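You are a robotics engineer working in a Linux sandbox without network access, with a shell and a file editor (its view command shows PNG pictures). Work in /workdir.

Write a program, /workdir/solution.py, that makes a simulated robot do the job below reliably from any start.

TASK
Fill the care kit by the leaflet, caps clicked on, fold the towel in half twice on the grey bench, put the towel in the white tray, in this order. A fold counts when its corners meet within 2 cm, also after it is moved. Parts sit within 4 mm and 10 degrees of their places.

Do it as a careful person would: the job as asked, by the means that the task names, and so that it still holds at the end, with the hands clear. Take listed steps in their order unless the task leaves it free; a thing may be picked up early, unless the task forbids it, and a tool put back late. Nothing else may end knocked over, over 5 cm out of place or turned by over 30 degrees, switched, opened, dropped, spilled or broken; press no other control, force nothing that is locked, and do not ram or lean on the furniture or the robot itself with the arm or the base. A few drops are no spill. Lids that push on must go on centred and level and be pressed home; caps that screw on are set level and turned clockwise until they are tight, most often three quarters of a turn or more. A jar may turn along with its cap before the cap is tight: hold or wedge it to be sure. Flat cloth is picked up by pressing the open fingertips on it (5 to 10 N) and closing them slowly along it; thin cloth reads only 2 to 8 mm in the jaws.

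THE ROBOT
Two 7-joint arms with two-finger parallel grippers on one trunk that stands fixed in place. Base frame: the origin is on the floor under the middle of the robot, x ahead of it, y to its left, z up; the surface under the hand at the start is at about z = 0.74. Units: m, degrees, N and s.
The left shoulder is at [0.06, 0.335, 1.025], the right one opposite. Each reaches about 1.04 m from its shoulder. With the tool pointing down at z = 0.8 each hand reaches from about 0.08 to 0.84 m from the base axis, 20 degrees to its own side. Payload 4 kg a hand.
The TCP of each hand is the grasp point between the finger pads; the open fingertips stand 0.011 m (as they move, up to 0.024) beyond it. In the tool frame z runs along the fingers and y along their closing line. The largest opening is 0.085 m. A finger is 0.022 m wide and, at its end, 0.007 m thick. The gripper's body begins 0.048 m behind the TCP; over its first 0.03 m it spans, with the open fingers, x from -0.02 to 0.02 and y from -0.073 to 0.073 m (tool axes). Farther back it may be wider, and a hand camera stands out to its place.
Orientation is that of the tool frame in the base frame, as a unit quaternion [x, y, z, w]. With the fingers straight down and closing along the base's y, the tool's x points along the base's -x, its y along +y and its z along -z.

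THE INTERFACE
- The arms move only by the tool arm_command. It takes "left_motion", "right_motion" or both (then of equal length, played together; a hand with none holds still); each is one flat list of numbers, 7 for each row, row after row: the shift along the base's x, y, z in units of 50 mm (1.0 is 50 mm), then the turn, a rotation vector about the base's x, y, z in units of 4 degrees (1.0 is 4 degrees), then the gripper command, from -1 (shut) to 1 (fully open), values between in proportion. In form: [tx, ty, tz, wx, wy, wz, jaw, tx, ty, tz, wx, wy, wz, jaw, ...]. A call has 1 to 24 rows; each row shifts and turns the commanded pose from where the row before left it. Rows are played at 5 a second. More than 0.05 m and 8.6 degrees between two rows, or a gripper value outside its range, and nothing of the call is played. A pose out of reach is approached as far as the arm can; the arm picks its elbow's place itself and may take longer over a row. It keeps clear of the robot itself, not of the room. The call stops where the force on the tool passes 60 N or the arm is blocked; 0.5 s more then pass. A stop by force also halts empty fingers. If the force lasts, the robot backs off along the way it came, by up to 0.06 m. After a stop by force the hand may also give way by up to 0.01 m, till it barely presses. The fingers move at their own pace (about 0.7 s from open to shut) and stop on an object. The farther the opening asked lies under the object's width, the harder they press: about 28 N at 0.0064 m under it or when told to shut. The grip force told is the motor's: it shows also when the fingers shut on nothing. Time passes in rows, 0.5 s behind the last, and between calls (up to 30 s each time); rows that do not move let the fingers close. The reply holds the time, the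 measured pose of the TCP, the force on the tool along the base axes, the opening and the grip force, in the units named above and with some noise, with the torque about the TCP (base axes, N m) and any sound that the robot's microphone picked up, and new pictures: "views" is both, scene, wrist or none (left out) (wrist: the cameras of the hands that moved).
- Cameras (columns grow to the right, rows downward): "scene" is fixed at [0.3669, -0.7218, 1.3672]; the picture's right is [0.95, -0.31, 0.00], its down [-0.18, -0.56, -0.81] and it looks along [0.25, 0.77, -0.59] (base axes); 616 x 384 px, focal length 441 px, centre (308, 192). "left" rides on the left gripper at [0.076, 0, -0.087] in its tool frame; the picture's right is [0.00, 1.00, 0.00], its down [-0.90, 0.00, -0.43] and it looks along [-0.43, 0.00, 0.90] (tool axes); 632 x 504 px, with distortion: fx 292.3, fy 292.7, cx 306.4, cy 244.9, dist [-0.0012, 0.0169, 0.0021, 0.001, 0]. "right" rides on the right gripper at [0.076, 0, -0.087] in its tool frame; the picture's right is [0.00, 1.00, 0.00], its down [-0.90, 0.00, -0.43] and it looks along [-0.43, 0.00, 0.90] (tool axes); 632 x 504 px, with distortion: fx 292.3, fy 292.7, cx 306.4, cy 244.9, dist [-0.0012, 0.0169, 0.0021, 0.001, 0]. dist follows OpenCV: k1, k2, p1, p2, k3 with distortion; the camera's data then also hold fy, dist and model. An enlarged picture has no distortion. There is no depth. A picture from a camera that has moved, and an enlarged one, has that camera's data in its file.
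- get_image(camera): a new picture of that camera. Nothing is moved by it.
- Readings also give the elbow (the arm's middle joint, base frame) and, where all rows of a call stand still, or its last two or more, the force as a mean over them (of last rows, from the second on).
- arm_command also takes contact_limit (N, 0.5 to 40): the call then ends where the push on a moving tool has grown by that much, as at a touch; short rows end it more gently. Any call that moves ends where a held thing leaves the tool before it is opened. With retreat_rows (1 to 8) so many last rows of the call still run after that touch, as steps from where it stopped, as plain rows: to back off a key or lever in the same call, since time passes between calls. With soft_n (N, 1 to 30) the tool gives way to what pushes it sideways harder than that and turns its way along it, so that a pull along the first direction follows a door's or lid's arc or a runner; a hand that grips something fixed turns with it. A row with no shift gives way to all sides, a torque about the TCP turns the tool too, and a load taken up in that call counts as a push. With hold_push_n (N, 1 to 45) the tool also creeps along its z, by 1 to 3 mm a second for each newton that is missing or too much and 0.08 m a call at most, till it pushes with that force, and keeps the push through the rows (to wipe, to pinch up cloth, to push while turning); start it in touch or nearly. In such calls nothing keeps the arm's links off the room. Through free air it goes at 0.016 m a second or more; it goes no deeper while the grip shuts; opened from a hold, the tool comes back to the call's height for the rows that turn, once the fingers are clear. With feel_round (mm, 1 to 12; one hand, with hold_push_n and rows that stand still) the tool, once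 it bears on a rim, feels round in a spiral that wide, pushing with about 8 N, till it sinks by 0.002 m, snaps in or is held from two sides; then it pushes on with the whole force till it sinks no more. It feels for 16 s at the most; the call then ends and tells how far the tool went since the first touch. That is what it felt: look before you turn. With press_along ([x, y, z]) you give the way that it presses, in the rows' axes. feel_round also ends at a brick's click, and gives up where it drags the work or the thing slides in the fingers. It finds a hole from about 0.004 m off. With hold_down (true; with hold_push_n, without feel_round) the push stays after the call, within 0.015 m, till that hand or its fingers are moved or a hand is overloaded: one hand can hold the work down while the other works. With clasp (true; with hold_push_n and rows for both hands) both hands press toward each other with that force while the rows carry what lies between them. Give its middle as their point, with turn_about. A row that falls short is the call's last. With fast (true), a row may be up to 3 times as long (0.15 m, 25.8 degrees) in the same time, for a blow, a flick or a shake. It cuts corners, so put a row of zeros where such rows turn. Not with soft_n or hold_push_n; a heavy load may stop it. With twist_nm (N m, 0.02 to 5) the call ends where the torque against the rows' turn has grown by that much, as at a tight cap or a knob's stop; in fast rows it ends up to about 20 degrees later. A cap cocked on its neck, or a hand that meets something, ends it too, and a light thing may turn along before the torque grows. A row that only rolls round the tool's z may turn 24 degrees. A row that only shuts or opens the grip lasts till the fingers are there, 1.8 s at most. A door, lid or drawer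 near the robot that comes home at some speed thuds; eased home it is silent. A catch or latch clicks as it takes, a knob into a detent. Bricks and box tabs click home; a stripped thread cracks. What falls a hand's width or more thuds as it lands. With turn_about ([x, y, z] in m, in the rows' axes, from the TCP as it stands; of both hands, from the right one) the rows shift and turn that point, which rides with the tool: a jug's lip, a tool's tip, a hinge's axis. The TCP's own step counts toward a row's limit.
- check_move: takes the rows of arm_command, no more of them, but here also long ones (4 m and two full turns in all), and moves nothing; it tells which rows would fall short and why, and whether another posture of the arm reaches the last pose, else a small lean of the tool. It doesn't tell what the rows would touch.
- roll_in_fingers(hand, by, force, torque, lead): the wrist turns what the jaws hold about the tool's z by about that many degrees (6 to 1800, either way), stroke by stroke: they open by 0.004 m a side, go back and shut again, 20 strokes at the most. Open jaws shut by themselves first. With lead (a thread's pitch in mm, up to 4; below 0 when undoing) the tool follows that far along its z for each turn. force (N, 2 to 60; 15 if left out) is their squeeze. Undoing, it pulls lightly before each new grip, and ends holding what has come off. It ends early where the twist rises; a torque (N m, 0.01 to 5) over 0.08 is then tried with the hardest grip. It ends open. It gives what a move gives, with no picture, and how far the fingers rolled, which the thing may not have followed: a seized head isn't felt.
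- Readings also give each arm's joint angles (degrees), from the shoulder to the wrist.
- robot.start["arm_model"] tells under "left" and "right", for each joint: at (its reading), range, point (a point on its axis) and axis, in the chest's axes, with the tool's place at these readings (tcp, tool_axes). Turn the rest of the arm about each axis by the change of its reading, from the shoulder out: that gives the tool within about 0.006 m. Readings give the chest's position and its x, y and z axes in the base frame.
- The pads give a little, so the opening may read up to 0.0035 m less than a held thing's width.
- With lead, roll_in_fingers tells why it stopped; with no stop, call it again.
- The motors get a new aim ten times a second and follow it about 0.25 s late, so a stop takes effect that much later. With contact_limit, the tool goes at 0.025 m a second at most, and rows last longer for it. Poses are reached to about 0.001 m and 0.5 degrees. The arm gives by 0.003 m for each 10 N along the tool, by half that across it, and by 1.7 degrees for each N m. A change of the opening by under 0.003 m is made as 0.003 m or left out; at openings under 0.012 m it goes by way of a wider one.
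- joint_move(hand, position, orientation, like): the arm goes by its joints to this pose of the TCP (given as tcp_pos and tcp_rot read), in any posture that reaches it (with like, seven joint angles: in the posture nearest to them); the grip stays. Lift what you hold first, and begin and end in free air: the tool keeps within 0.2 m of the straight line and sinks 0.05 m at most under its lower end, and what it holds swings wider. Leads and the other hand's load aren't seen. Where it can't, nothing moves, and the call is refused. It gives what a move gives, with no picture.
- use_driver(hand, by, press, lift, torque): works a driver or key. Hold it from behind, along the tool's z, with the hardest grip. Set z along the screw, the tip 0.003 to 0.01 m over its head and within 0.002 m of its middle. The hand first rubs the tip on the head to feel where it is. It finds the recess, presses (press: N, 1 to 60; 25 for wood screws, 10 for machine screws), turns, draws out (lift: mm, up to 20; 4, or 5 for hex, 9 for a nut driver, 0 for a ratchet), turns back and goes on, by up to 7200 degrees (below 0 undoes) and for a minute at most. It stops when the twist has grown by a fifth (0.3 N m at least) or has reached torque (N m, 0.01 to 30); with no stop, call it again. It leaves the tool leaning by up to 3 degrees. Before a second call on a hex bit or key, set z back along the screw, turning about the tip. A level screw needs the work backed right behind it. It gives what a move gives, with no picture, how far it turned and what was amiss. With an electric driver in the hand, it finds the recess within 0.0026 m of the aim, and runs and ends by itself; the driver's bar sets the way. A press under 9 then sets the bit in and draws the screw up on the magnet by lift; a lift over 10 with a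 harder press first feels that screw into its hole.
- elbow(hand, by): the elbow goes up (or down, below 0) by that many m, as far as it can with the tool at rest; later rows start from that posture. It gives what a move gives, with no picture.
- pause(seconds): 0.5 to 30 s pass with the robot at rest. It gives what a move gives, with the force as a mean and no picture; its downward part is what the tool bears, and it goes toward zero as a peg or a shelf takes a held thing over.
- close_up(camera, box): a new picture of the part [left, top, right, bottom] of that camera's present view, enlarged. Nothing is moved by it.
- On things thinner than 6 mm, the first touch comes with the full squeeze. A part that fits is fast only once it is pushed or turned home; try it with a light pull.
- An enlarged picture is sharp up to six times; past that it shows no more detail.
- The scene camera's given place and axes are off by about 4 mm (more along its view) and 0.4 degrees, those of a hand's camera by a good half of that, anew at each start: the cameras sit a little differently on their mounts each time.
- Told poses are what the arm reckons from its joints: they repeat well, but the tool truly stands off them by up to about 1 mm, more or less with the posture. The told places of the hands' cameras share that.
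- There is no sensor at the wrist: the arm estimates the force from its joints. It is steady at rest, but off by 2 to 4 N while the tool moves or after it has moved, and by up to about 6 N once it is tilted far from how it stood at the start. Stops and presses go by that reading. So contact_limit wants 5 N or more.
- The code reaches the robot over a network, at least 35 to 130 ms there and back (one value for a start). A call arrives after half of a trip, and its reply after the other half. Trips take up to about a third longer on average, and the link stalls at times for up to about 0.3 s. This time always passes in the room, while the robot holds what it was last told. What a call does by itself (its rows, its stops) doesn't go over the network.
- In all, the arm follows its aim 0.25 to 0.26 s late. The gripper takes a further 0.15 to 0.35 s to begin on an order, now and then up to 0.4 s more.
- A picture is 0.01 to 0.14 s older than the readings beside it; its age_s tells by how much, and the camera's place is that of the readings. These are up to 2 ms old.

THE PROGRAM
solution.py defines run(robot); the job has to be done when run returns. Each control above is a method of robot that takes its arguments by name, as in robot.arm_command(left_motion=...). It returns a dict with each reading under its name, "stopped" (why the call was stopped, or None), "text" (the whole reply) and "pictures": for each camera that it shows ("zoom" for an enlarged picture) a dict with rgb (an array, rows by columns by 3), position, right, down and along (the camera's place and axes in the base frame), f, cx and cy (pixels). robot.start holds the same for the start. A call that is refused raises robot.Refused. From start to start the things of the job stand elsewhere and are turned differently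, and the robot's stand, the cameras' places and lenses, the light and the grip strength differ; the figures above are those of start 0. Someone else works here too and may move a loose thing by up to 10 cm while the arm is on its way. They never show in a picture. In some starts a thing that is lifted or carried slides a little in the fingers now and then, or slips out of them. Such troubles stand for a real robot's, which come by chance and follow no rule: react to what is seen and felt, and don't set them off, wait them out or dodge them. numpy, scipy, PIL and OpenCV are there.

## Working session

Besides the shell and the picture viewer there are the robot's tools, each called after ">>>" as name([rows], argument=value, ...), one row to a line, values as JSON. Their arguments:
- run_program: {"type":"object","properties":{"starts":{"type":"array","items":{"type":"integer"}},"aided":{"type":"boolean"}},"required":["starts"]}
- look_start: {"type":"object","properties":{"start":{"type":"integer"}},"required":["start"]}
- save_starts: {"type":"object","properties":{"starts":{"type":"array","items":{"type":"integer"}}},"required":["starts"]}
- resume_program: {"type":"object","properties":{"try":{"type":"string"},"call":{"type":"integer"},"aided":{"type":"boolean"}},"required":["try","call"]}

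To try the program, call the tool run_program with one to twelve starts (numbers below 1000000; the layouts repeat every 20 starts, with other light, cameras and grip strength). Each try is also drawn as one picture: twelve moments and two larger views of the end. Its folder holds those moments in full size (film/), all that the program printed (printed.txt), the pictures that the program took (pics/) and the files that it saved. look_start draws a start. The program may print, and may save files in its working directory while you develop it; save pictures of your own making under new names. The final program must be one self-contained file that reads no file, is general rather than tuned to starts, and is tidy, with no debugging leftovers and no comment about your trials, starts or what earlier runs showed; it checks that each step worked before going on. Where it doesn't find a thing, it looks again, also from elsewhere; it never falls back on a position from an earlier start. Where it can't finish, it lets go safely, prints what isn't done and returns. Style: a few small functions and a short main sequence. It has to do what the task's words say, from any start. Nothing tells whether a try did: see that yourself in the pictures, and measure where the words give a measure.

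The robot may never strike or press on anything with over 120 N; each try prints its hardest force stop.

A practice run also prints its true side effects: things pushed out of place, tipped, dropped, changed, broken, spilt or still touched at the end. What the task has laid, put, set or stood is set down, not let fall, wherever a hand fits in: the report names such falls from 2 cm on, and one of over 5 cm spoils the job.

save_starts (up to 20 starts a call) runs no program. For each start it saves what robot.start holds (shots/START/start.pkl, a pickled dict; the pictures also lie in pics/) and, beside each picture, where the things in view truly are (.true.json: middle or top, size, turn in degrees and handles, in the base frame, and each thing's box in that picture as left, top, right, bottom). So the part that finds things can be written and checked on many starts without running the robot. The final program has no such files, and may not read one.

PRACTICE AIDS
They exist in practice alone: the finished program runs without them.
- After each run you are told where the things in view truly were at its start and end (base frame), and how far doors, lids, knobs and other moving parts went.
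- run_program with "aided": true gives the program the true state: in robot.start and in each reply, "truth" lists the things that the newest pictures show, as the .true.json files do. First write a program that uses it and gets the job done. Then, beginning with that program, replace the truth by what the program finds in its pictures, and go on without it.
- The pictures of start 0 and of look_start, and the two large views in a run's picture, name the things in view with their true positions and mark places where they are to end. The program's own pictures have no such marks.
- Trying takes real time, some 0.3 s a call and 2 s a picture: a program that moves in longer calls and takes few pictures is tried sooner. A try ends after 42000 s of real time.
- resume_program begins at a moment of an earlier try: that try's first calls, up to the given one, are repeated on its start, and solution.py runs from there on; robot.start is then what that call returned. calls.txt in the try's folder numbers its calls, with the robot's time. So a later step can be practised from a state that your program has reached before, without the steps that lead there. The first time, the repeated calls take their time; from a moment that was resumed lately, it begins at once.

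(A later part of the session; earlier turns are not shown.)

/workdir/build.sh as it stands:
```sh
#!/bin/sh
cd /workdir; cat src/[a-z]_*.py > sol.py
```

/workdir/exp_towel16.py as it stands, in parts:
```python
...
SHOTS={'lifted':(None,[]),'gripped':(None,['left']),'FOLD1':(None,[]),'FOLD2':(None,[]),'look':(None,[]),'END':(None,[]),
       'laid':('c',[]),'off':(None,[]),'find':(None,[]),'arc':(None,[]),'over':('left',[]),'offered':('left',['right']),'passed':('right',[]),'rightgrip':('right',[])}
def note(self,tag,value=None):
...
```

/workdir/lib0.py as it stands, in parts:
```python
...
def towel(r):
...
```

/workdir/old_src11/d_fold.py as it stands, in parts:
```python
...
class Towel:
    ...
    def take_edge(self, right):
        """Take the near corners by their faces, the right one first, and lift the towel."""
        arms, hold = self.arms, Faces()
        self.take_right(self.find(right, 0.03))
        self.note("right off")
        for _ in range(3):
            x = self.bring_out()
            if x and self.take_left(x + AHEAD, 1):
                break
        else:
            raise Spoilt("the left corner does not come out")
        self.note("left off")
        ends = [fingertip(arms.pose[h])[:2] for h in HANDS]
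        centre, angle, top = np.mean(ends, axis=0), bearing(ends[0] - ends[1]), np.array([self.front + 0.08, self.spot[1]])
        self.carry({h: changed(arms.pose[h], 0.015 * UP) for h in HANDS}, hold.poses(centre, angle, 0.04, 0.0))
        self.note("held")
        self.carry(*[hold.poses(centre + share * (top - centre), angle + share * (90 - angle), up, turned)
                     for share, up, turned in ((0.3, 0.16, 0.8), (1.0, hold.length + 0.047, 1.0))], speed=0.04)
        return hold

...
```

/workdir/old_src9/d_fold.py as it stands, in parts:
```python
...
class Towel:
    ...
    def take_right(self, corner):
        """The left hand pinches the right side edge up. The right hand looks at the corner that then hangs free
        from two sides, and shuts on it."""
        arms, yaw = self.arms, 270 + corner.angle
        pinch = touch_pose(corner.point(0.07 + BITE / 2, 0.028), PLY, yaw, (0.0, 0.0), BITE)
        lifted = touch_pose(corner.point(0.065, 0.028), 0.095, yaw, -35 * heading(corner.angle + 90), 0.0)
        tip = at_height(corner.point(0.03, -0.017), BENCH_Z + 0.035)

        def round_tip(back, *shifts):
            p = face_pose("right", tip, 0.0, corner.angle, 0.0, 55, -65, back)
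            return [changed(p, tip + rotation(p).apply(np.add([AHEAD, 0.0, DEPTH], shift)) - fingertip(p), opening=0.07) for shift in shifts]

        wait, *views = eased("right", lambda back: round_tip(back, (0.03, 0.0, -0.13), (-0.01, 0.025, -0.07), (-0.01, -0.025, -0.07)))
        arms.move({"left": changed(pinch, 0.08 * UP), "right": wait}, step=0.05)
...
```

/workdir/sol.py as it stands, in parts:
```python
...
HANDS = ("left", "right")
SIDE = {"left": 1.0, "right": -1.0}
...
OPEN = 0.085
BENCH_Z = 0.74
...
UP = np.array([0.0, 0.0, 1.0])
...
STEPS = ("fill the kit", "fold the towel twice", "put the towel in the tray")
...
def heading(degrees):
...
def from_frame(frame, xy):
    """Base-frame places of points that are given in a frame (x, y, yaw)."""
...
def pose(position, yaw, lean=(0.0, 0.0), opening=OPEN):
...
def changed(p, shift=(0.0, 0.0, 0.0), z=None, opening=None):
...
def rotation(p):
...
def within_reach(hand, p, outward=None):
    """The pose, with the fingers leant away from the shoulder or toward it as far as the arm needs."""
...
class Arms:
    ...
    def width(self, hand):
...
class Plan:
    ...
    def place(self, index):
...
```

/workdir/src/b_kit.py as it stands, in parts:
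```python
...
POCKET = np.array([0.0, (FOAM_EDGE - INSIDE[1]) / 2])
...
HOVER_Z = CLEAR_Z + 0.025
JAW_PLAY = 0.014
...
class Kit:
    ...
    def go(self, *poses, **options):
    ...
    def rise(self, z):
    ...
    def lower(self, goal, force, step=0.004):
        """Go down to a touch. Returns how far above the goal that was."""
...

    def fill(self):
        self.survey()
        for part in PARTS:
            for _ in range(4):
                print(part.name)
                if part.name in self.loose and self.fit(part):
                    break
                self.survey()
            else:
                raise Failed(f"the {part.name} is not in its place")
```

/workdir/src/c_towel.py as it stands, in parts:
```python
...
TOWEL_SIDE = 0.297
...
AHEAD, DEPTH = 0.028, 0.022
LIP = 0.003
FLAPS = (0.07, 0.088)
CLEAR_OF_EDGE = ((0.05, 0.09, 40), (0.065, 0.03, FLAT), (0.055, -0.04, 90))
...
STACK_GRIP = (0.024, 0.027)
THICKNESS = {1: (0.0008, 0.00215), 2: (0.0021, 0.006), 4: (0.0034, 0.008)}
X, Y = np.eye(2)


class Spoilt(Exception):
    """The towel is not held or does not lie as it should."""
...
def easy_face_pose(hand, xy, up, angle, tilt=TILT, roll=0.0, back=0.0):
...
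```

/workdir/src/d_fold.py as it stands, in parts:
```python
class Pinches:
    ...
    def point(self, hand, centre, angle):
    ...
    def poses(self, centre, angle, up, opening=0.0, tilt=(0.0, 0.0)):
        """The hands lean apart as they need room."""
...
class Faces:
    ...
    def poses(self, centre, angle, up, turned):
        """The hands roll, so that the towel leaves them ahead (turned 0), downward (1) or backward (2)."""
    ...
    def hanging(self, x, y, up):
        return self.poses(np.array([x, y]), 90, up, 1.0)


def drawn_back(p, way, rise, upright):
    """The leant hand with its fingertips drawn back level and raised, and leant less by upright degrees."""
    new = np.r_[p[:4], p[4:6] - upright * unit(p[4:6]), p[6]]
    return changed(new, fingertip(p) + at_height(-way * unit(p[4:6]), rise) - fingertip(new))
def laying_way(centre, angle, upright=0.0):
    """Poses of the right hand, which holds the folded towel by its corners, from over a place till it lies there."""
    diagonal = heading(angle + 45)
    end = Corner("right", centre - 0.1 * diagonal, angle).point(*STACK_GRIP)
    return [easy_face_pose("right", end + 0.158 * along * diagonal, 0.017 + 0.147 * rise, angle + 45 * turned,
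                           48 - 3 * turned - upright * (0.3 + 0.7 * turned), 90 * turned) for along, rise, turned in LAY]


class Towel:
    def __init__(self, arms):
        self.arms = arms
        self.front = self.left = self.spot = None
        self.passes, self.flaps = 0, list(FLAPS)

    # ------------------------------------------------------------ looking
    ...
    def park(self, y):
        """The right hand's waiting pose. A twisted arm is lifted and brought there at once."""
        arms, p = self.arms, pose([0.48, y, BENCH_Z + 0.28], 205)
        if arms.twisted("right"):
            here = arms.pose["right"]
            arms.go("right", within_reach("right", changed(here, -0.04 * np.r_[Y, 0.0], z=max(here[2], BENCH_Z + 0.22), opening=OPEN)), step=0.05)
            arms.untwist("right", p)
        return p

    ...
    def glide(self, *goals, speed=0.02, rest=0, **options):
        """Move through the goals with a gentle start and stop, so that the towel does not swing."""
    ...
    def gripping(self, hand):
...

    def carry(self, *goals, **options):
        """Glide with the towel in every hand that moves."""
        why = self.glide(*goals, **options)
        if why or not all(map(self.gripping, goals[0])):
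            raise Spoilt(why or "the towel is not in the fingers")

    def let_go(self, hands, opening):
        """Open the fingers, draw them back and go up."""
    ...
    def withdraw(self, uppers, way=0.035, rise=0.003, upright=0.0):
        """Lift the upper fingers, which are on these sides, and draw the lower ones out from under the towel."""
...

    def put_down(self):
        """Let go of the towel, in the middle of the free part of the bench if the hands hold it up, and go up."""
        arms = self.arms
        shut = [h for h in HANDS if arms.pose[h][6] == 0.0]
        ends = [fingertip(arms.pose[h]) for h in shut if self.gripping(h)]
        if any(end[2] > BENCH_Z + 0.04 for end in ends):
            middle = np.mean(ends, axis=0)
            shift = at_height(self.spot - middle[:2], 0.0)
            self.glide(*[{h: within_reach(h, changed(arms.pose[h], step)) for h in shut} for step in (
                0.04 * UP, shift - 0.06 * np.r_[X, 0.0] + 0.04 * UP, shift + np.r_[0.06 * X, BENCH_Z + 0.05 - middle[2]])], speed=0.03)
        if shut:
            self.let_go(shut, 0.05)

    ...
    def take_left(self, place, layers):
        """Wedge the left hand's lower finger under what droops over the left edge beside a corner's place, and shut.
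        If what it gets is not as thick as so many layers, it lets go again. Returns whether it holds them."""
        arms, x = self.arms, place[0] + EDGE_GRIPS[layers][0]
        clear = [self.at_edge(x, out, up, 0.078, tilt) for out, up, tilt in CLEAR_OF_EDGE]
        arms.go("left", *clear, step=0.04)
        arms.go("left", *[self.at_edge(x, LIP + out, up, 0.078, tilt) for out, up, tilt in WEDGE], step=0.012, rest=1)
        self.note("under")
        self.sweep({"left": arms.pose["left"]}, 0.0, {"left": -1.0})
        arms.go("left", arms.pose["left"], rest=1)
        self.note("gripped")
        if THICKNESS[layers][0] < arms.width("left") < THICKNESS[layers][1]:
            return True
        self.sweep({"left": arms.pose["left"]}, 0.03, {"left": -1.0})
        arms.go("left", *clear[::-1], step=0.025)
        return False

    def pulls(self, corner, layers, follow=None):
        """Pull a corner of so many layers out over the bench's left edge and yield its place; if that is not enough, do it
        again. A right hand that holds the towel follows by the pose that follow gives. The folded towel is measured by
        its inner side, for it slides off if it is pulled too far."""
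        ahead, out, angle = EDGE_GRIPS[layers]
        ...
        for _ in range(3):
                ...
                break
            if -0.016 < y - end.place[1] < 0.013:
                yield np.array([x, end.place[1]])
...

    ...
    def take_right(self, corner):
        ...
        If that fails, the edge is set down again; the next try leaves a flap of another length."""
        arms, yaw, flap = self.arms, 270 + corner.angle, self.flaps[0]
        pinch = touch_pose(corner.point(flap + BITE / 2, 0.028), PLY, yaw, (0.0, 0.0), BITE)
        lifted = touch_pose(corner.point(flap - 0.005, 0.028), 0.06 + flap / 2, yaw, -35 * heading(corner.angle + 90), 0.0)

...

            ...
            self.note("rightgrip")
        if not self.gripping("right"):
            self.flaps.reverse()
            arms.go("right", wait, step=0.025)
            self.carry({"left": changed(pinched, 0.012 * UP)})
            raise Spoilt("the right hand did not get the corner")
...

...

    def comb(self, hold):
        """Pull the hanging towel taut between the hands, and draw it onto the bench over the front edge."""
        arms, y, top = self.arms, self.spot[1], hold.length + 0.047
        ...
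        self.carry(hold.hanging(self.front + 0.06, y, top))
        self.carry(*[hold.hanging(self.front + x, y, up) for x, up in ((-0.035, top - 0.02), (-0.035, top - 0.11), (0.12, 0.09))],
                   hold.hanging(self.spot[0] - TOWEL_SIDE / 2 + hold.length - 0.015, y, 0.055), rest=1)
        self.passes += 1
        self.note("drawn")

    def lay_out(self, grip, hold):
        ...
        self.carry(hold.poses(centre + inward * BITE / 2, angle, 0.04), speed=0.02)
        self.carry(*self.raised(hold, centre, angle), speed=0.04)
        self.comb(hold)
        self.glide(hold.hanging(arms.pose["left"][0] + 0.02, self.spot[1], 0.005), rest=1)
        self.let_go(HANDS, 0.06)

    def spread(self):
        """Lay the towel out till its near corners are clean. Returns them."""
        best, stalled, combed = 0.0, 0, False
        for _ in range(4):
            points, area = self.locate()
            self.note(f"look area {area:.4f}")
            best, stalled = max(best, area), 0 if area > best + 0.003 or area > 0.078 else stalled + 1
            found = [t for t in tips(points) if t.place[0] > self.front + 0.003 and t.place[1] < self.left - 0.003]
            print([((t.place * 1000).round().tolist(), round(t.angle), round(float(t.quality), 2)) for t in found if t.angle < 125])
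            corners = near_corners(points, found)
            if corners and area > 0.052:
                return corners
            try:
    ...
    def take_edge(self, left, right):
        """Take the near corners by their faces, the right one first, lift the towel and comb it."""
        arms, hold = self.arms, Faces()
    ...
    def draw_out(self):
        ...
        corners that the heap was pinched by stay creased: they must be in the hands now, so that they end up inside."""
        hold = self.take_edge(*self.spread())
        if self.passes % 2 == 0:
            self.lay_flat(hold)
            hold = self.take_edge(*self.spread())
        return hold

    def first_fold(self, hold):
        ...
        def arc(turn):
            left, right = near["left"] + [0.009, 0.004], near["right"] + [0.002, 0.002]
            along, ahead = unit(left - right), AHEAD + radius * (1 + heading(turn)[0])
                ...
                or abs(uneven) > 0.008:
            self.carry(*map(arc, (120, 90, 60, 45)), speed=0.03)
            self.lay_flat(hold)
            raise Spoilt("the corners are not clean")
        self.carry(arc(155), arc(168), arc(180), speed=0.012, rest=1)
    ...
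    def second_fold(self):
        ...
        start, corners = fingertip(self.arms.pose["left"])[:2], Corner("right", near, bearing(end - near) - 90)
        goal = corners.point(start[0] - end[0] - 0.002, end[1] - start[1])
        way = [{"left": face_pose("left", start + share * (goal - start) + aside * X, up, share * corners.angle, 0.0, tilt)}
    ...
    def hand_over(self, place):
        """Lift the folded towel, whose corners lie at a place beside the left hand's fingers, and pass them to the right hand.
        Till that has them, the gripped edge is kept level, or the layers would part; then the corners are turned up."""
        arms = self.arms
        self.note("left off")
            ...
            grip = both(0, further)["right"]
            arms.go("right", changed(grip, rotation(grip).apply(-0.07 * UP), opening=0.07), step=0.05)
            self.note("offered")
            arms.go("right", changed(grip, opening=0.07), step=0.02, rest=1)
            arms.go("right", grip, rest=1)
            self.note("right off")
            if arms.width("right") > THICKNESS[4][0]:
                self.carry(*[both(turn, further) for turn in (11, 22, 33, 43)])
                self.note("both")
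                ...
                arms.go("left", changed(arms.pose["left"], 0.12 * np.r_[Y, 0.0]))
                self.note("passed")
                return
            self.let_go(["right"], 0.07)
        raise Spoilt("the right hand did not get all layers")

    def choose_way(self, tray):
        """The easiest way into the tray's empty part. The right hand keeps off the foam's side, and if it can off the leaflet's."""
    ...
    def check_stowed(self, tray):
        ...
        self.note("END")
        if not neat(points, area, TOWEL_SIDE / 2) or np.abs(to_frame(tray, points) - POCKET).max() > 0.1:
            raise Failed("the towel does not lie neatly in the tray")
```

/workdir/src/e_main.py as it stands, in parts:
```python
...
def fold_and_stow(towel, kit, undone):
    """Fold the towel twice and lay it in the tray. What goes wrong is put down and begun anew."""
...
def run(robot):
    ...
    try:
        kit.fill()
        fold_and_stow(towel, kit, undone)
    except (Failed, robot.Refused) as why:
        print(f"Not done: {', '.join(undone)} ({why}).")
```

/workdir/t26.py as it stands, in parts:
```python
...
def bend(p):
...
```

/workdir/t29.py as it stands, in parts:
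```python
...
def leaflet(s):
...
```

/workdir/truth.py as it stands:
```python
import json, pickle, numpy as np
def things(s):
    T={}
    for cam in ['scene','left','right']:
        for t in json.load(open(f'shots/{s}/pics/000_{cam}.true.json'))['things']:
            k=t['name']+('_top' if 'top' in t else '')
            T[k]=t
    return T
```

```bash
cd /workdir && cat t32.py; python3 t32.py 059 2>&1 | tail -40; cat t29.py | head -40; ls runs | tail -15
```

```text
import pickle,numpy as np,re,glob,ast,sys
from kin import Arm
from t29 import *
for d in sorted(glob.glob(f'runs/{sys.argv[1]}_start*')):
    s=int(d.split('start')[-1]); st=pickle.load(open(f'shots/{s%20}/start.pkl','rb')); L=open(d+'/log.txt').read().split('\n')
    for i,l in enumerate(L):
        if l.startswith('untwist') and 'refused' not in L[i+1]:
            h=l.split()[1]; A=Arm(st,h); q0,q1=[np.radians(ast.literal_eval(re.search(r'\[.*\]',x)[0])) for x in(l,L[i+1])]
            best=(9,); zs=[]; P=[]
            for u in np.linspace(0,1,41):
                p,R,_,_=A.fk(q0+u*(q1-q0)); loc,pts=pts_of(p,Rotation.from_matrix(R).as_quat(),0.085); g=gap(leaflet(s),pts); zs.append(pts[:,2].min()); P.append(p)
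                best=min(best,(round(g.min(),3),round(u,2),p.round(2).tolist()))
            print(s,h,'gap',best,'low',round(min(zs),2),'from',P[0].round(2),'to',P[-1].round(2),'xmax',np.max(P,0)[0].round(2))
220 right gap (np.float64(0.206), np.float64(0.55), [0.7, -0.1, 1.01]) low 0.95 from [0.45 0.04 0.96] to [ 0.48 -0.55  1.02] xmax 0.7
221 right gap (np.float64(0.021), np.float64(0.25), [0.82, -0.06, 1.01]) low 0.92 from [ 0.62 -0.02  0.96] to [ 0.48 -0.25  1.02] xmax 0.85
221 left gap (np.float64(0.365), np.float64(0.0), [0.44, 0.32, 0.85]) low 0.83 from [0.44 0.32 0.85] to [0.44 0.32 0.85] xmax 0.45
225 right gap (np.float64(0.024), np.float64(0.25), [0.77, -0.07, 0.99]) low 0.92 from [ 0.57 -0.08  0.96] to [ 0.48 -0.26  1.02] xmax 0.8
225 right gap (np.float64(0.106), np.float64(0.68), [0.63, -0.19, 0.96]) low 0.93 from [ 0.35 -0.05  0.96] to [ 0.48 -0.55  1.02] xmax 0.64
228 left gap (np.float64(0.254), np.float64(0.0), [0.44, 0.11, 0.94]) low 0.92 from [0.44 0.11 0.94] to [0.44 0.11 0.94] xmax 0.45
228 right gap (np.float64(-0.011), np.float64(0.28), [0.79, -0.11, 1.0]) low 0.91 from [ 0.57 -0.08  0.96] to [ 0.48 -0.26  1.02] xmax 0.82
228 right gap (np.float64(0.107), np.float64(0.65), [0.63, -0.16, 0.96]) low 0.93 from [ 0.35 -0.06  0.96] to [ 0.48 -0.55  1.02] xmax 0.63
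230 right gap (np.float64(-0.004), np.float64(0.28), [0.8, -0.17, 0.99]) low 0.91 from [ 0.57 -0.12  0.96] to [ 0.48 -0.31  1.02] xmax 0.83
230 right gap (np.float64(0.094), np.float64(0.68), [0.65, -0.26, 0.97]) low 0.94 from [ 0.35 -0.11  0.96] to [ 0.48 -0.59  1.02] xmax 0.66
230 left gap (np.float64(0.313), np.float64(1.0), [0.4, 0.19, 0.85]) low 0.83 from [0.4  0.19 0.85] to [0.4  0.19 0.85] xmax 0.41
231 right gap (np.float64(0.198), np.float64(0.62), [0.51, -0.01, 0.99]) low 0.95 from [ 0.34 -0.07  0.96] to [ 0.48 -0.31  1.02] xmax 0.52
235 right gap (np.float64(0.01), np.float64(0.25), [0.82, -0.08, 1.01]) low 0.92 from [ 0.62 -0.07  0.96] to [ 0.48 -0.26  1.02] xmax 0.85
235 right gap (np.float64(0.138), np.float64(0.52), [0.67, -0.14, 1.0]) low 0.94 from [ 0.4  -0.06  0.96] to [ 0.48 -0.55  1.02] xmax 0.67
235 left gap (np.float64(0.32), np.float64(0.0), [0.45, 0.24, 0.85]) low 0.83 from [0.45 0.24 0.85] to [0.45 0.24 0.85] xmax 0.45
236 right gap (np.float64(0.208), np.float64(0.43), [0.7, -0.14, 1.02]) low 0.94 from [ 0.45 -0.06  0.96] to [ 0.48 -0.55  1.02] xmax 0.7
"""least gap between a hand and the leaflet at the ends of the calls"""
import sys,glob,json,numpy as np,dev
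from sol import *
from truth import things
def pts_of(pos,q,w):
    R=Rotation.from_quat(q); pts=[]
    for z,r in((-0.05,0.04),(-0.09,0.05),(-0.14,0.05),(-0.2,0.05),(-0.26,0.05),(-0.31,0.06)):
        pts+=[(r*np.cos(a),r*np.sin(a),z) for a in np.arange(0,6.28,0.5)]
    pts+=[(0.1,y,z) for y in(-0.045,0.045) for z in(-0.08,-0.12)]+[(x,y,-0.05) for x in(-.02,.02) for y in(-.06,.06)]+[(0,0,0.02)]
    return np.array(pts),np.array(pos)+R.apply(pts)
def leaflet(s):
    T=things(s%20); bx,by=dev.BENCH[s%20]
    return T.get('care kit leaflet',dict(centre=[bx+0.125,by+0.115],yaw=-90))
def gap(lf,pts):
    q=to_frame(np.r_[lf['centre'][:2],lf['yaw']+90],pts)
    g=(-0.0965+(pts[:,2]-0.74)*0.193/0.265-q[:,0])*0.81
    side=np.maximum(np.abs(q[:,1])-0.23,0); top=np.maximum(pts[:,2]-1.005,0)
    return np.where((side>0)|(top>0),np.sqrt(np.maximum(g,0)**2+side**2+top**2),g)
if __name__=='__main__':
  for d in sorted(glob.glob(f'runs/{sys.argv[1]}_start*')):
    s=int(d.split('start')[-1]); lf=leaflet(s); out=[]
    for l in open(d+'/joints.jsonl'):
        r=json.loads(l)
        for h in HANDS:
            if h in r:
                loc,pts=pts_of(r[h]['p'],r[h]['q'],r[h]['w']); g=gap(lf,pts); k=g.argmin()
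                if g[k]<0.025: out.append(f"t{r['t']:.0f}{h[0]} g{g[k]*1000:.0f} tcp{np.round(r[h]['p'],2).tolist()} at{np.round(loc[k],2).tolist()}")
    print(s,np.round(lf['centre'][:2],2),lf['yaw'],out[:4])
057_start8
057_start9
058_start7
059_start220
059_start221
059_start223
059_start225
059_start226
059_start227
059_start228
059_start229
059_start230
059_start231
059_start235
059_start236
```

```bash
cd /workdir && cat kin.py; cat fake.py | head -80
```

```text
import numpy as np, pickle
from scipy.spatial.transform import Rotation as Rot
class Arm:
    def __init__(s,start,h):
        m=start['arm_model'][h]; C=np.array(start['chest axes']).T; c=np.array(start['chest position'])
        s.at=np.radians(m['at']); s.lim=np.radians(m['range'])
        s.pt=np.array(m['point'])@C.T+c; s.ax=np.array(m['axis'])@C.T; s.ax/=np.linalg.norm(s.ax,axis=1)[:,None]
        s.tcp=C@np.array(m['tcp'])+c; s.R=Rot.from_matrix(C@np.array(m['tool_axes']).T).as_matrix()
    def fk(s,q):
        R=np.eye(3); t=np.zeros(3); P=[];A=[]
        Rs=Rot.from_rotvec(s.ax*(q-s.at)[:,None]).as_matrix()
        for i in range(7):
            P.append(R@s.pt[i]+t); A.append(R@s.ax[i])
            t=t+R@(s.pt[i]-Rs[i]@s.pt[i]); R=R@Rs[i]
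        return R@s.tcp+t,R@s.R,np.array(P),np.array(A)
    def ik(s,p,rot,q0,it=60):
        q=np.array(q0,float)
        for _ in range(it):
            x,R,P,A=s.fk(q)
            e=np.r_[p-x,0.3*Rot.from_matrix(rot.as_matrix()@R.T).as_rotvec()]
            if np.linalg.norm(e)<1e-4: break
            J=np.r_[np.cross(A,x-P).T,0.3*A.T]
            dq=J.T@np.linalg.solve(J@J.T+1e-3*np.eye(6),e)
            q=np.clip(q+dq*min(1,0.3/np.abs(dq).max()),s.lim[:,0],s.lim[:,1])
        return q,np.linalg.norm(e)
"""Kinematic stand-in for smoke tests: python3 fake.py START"""
import sys,os,pickle,json,runpy,numpy as np,copy
from scipy.spatial.transform import Rotation as R
class Fake:
    class Refused(Exception): pass
    def __init__(s,n):
        s.start=pickle.load(open(f'/workdir/shots/{n}/start.pkl','rb'))
        s.start['truth']=[t for c in('scene','left','right') for t in json.load(open(f'/workdir/shots/{n}/pics/000_{c}.true.json'))['things']]
        s.r={k:v for k,v in s.start.items() if k!='arm_model'}; s.r['stopped']=None; s.n=0
    def arm_command(s,**k):
        r=dict(s.r); s.n+=1
        for h in('left','right'):
            if h+'_motion' not in k: continue
            rows=np.array(k[h+'_motion']).reshape(-1,7); assert 1<=len(rows)<=24
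            lim=3 if k.get('fast') else 1
            p=np.array(r[h+'_tcp_pos']); q=R.from_quat(r[h+'_tcp_rot'])
            for w in rows:
                assert np.linalg.norm(w[:3])<=lim*1.0001 and np.linalg.norm(w[3:6])*4<=lim*8.6 and abs(w[6])<=1,w
                p=p+w[:3]*.05; q=R.from_rotvec(w[3:6]*4,degrees=True)*q
            r[h+'_tcp_pos']=p.round(4).tolist(); r[h+'_tcp_rot']=q.as_quat().tolist(); r[h+'_gripper_width']=max((w[6]+1)/2*.085,.0016)
        r['t']+=len(rows)*.2+.5; s.r=r; return r
    def check_move(s,**k):
        for h in('left','right'):
            if h+'_motion' in k: assert len(k[h+'_motion'])<=24*7
        return {'text':'every row is in reach'}
    def joint_move(s,hand,position,orientation,like):
        s.r=dict(s.r); s.r[hand+'_tcp_pos']=position; s.r[hand+'_tcp_rot']=orientation; return s.r
    def pause(s,seconds): return s.r
    def elbow(s,**k): return s.r
    def get_image(s,camera): return {'pictures':{camera:s.start['pictures'][camera]},'truth':s.start['truth'],'text':''}
    def close_up(s,camera,box): return {'pictures':{'zoom':s.start['pictures'][camera]},'truth':s.start['truth'],'text':''}
if __name__=='__main__':
    n=int(sys.argv[1]); os.makedirs(f'/tmp/fake_start{n}',exist_ok=True); os.chdir(f'/tmp/fake_start{n}')
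    f=Fake(n); runpy.run_path('/workdir/solution.py')['run'](f); print('calls',f.n,'t',f.r['t'])
```

```bash
cd /workdir
python3 - <<'E'
import re
def sub(f,a,b,n=1):
    s=open(f).read(); assert s.count(a)==n,(f,a,s.count(a)); open(f,'w').write(s.replace(a,b))
c,d,e,k='src/c_towel.py','src/d_fold.py','src/e_main.py','src/b_kit.py'
sub(c,'FLAPS = (0.07, 0.088)','FLAPS = {"clean": 0.07, "creased": 0.082, "missed": 0.092}')
sub(c,'{1: (0.0008, 0.00215)','{1: (0.0008, 0.00225)')
# park
sub(d,'''            arms.go("right", within_reach("right", changed(here, -0.04 * np.r_[Y, 0.0], z=max(here[2], BENCH_Z + 0.22), opening=OPEN)), step=0.05)
''','''            back = changed(here, [min(0.4 - here[0], 0.0), -0.04, 0.0], z=max(here[2], BENCH_Z + 0.23), opening=OPEN)
            arms.go("right", within_reach("right", back), step=0.05)
''')
sub(d,'''A twisted arm is lifted and brought there at once."""''','''A twisted arm is brought there at once, from far enough back to swing clear of the leaflet."""''')
# state
sub(d,'        self.passes, self.flaps = 0, list(FLAPS)\n','        self.creased_near = self.missed = False\n')
# faces
sub(d,'''        return self.poses(np.array([x, y]), 90, up, 1.0)

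''','''        return self.poses(np.array([x, y]), 90, up, 1.0)

    def flat(self, centre):
        return self.poses(centre + 0.118 * X, 90, 0.018, 1.4)

''')
sub(d,'''    def comb(self, hold):
        """Pull the hanging towel taut between the hands, and draw it onto the bench over the front edge."""''',
'''    def comb(self, hold, flat=False):
        """Pull the hanging towel taut between the hands, and draw it onto the bench over the front edge, if flat then all of it."""''')
sub(d,'''        self.carry(*[hold.hanging(self.front + x, y, up) for x, up in ((-0.035, top - 0.02), (-0.035, top - 0.11), (0.12, 0.09))],
                   hold.hanging(self.spot[0] - TOWEL_SIDE / 2 + hold.length - 0.015, y, 0.055), rest=1)
        self.passes += 1
''','''        end = hold.flat(self.spot) if flat else hold.hanging(self.spot[0] - TOWEL_SIDE / 2 + hold.length - 0.015, y, 0.055)
        self.carry(*[hold.hanging(self.front + x, y, up) for x, up in ((-0.035, top - 0.02), (-0.035, top - 0.11), (0.12, 0.09))], end, rest=1)
''')
sub(d,'''        self.comb(hold)
        self.glide(hold.hanging(''','''        self.creased_near = False
        self.comb(hold)
        self.glide(hold.hanging(''')
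sub(d,'''        """Take the near corners by their faces, the right one first, lift the towel and comb it."""''','''        """Take the near corners by their faces, the right one first, and lift the towel."""''')
sub(d,'''speed=0.04)
        self.comb(hold)
        return hold

    def lay_flat(self, hold):
        """Lay the edge that the hands hold down beyond the rest, and let go."""
        self.carry(hold.poses(self.spot + (TOWEL_SIDE / 2 - AHEAD + 0.005) * X, 90, 0.027, 1.35))
        self.let_go(HANDS, 0.05)

''','''speed=0.04)
        return hold

''')
sub(d,'''        hold = self.take_edge(*self.spread())
        if self.passes % 2 == 0:
            self.lay_flat(hold)
            hold = self.take_edge(*self.spread())
        return hold
''','''        for _ in range(4):
            hold = self.take_edge(*self.spread())
            self.creased_near = not self.creased_near
            self.comb(hold, flat=self.creased_near)
            if not self.creased_near:
                return hold
            self.withdraw(SIDE)
        raise Spoilt("the towel does not stay flat")
''')
sub(d,'''            self.carry(*map(arc, (120, 90, 60, 45)), speed=0.03)
            self.lay_flat(hold)
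''','''            self.carry(*map(arc, (120, 90, 60, 45)), hold.flat(self.spot), speed=0.03, rest=1)
            self.withdraw(SIDE)
''')
# take_right
sub(d,'''        arms, yaw, flap = self.arms, 270 + corner.angle, self.flaps[0]
''','''        arms, yaw = self.arms, 270 + corner.angle
        flap = FLAPS["missed" if self.missed else "creased" if self.creased_near else "clean"]
''')
sub(d,'''        if not self.gripping("right"):
            self.flaps.reverse()
            arms.go("right", wait, step=0.025)
''','''        self.missed = not (self.missed or self.feels("right", 1))
        if not self.feels("right", 1):
            arms.go("right", changed(arms.pose["right"], opening=0.07), wait, step=0.025)
''')
sub(d,'''    def carry(self, *goals, **options):''','''    def feels(self, hand, layers):
        """Whether what the fingers hold is as thick as so many layers."""
        return THICKNESS[layers][0] < self.arms.width(hand) < THICKNESS[layers][1]

    def carry(self, *goals, **options):''')
sub(d,'''        if THICKNESS[layers][0] < arms.width("left") < THICKNESS[layers][1]:
''','''        if self.feels("left", layers):
''')
sub(d,'if -0.016 < y - end.place[1] < 0.013:','if (-0.016 if layers == 4 else -0.025) < y - end.place[1] < 0.013:')
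sub(d,'near["left"] + [0.009, 0.004], near["right"] + [0.002, 0.002]','near["left"] + [0.007, 0.002], near["right"] + [0.008, 0.001]')
sub(d,'corners.point(start[0] - end[0] - 0.002, end[1] - start[1])','corners.point(start[0] - end[0] - 0.003, end[1] - start[1] - 0.0045)')
# handover
sub(d,'''            arms.go("right", changed(grip, rotation(grip).apply(-0.07 * UP), opening=0.07), step=0.05)
            self.note("offered")
            arms.go("right", changed(grip, opening=0.07), step=0.02, rest=1)
            arms.go("right", grip, rest=1)
            self.note("right off")
            if arms.width("right") > THICKNESS[4][0]:
''','''            before, below = [changed(grip, rotation(grip).apply([0.028, 0.0, z]), opening=0.07) for z in (-0.07, 0.0)]
            arms.go("right", before, step=0.05)
            self.note("offered")
            arms.go("right", below, step=0.02, rest=1)
            arms.go("right", changed(below, opening=0.016), rest=1)
            arms.go("right", changed(grip, opening=0.016), step=0.01, rest=1)
            self.note("combed")
            arms.go("right", grip, rest=1)
            self.note("right off")
            if self.feels("right", 4):
''')
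sub(d,'''Till that has them, the gripped edge is kept level, or the layers would part; then the corners are turned up."""''',
'''Till that has them, the gripped edge is kept level, or the layers would part; then the corners are turned up.
        The right fingers slide up to the corners nearly shut, which straightens them."""''')
sub(d,'''                self.note("passed")
''','''                self.note("passed")
                self.bend(top)
''')
sub(d,'''    def choose_way(self, tray):''','''    def bend(self, place):
        """Let the towel droop over the right hand's lower finger, which turns its corners down."""
        if not BEND:
            return
        hanging = self.arms.pose["right"]
        self.carry({"right": easy_face_pose("right", place, 0.27, 0.0, 82, 8)}, rest=4)
        self.note("bent")
        self.carry({"right": hanging})

    def choose_way(self, tray):''')
sub(c,'X, Y = np.eye(2)\n','BEND = False\nX, Y = np.eye(2)\n')
sub(d,'''till it lies there."""
    diagonal = heading(angle + 45)
''','''till it lies there.
    They allow for the little that it turns and lags behind."""
    centre, angle = from_frame(np.r_[centre, angle], [0.005, -0.007]), angle - 6
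    diagonal = heading(angle + 45)
''')
sub(d,'- POCKET).max() > 0.1:','- POCKET).max() > 0.104:')
sub(k,'''    def fill(self):''','''    def put_down(self):
        """Set down what the hand may hold, and go up."""
        here = self.arms.pose[self.hand]
        if self.arms.width(self.hand) > here[6] + 0.002:
            self.lower(changed(here, z=BENCH_Z + 0.025), 7)
            self.go(changed(self.arms.pose[self.hand], opening=self.arms.width(self.hand) + JAW_PLAY))
        self.rise(HOVER_Z)

    def fill(self):''')
sub(e,'''        kit.fill()
        fold_and_stow(towel, kit, undone)
    except (Failed, robot.Refused) as why:
        print(f"Not done: {', '.join(undone)} ({why}).")
''','''        kit.fill()
        undone.pop(0)
        fold_and_stow(towel, kit, undone)
    except (Failed, robot.Refused) as why:
        print(f"Not done: {', '.join(undone)} ({why}).")
        (kit if STEPS[0] in undone else towel).put_down()
''')
E
./build.sh
sed -e 's/^    sol.FLAPS=.*/    sol.BEND=dev.start_no() in BENDS/' -e 's/^LIMIT=.*/LIMIT=420/' -e 's/^LONG=.*/BENDS=(0,11,241,243,245,247,249,252)/' -e "s/'passed':('right',\[\]),/'passed':('right',[]),'bent':('right',[]),'combed':('right',['right']),/" exp_towel16.py > exp_towel17.py
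tail -8 exp_towel17.py; python3 smoke_towel.py exp_towel17 0 11 15 7 5 8
```

```text
    finally: dev.log('in tray',mm(to_frame(tray,corners(self))-POCKET))
Towel.check_stowed=check
def run(robot):
    dev.watch(robot,None); dev.count_pics(robot); CFG.clear()
    sol.BEND=dev.start_no() in BENDS
    sol.run(robot)
LIMIT=420
BENDS=(0,11,241,243,245,247,249,252)
0 138 298 {} GAPS {'tip': 0.024, 'rightgrip': 0.017, 'offered': 0.014, 'combed': 0.014, 'right off': 0.014, 'both': 0.016} LOW {'look area 0.0471l': -0.004, 'look area 0.0471r': -0.004, 'pressedl': -0.008, 'pressedr': -0.007, 'shutl': -0.002, 'shutr': -0.002, 'findl': -0.006, 'drawnl': 0.001, 'drawnr': 0.001, 'FOLD2l': 0.0} ['END']
11 140 305 {} GAPS {'tip': 0.024, 'rightgrip': 0.017, 'offered': 0.014, 'combed': 0.014, 'right off': 0.014, 'both': 0.016} LOW {'look area 0.0471l': -0.004, 'look area 0.0471r': -0.004, 'pressedl': -0.007, 'pressedr': -0.007, 'shutl': -0.001, 'shutr': -0.001, 'findl': -0.006, 'drawnl': 0.001, 'drawnr': 0.001, 'FOLD2l': 0.0} ['END']
15 138 297 {} GAPS {'tip': 0.024, 'rightgrip': 0.017, 'offered': 0.014, 'combed': 0.014, 'right off': 0.014, 'both': 0.016} LOW {'look area 0.0473l': -0.004, 'look area 0.0473r': -0.004, 'pressedl': -0.007, 'pressedr': -0.007, 'shutl': -0.001, 'shutr': -0.001, 'findl': -0.006, 'drawnl': 0.001, 'drawnr': 0.001, 'FOLD2l': 0.0} ['END']
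7 138 295 {} GAPS {'tip': 0.024, 'rightgrip': 0.017, 'offered': 0.014, 'combed': 0.014, 'right off': 0.014, 'both': 0.016} LOW {'look area 0.0471l': -0.004, 'look area 0.0471r': -0.004, 'pressedl': -0.007, 'pressedr': -0.007, 'shutl': -0.001, 'shutr': -0.001, 'findl': -0.006, 'drawnl': 0.001, 'drawnr': 0.001, 'FOLD2l': 0.0} ['END']
5 137 291 {} GAPS {'tip': 0.024, 'rightgrip': 0.017, 'offered': 0.014, 'combed': 0.014, 'right off': 0.014, 'both': 0.016} LOW {'look area 0.0473l': -0.004, 'look area 0.0473r': -0.004, 'pressedl': -0.008, 'pressedr': -0.007, 'shutl': -0.002, 'shutr': -0.002, 'findl': -0.006, 'drawnl': 0.001, 'drawnr': 0.001, 'FOLD2l': 0.0} ['END']
8 137 292 {} GAPS {'tip': 0.024, 'rightgrip': 0.017, 'offered': 0.014, 'combed': 0.014, 'right off': 0.014, 'both': 0.016} LOW {'look area 0.0473l': -0.004, 'look area 0.0473r': -0.004, 'pressedl': -0.008, 'pressedr': -0.007, 'shutl': -0.002, 'shutr': -0.002, 'findl': -0.006, 'drawnl': 0.001, 'drawnr': 0.001, 'FOLD2l': 0.0} ['END']
```

```bash
cd /workdir && cp exp_towel17.py solution.py && mkdir -p old_src18 && cp src/*.py old_src18/
```

```text
(no output)
```

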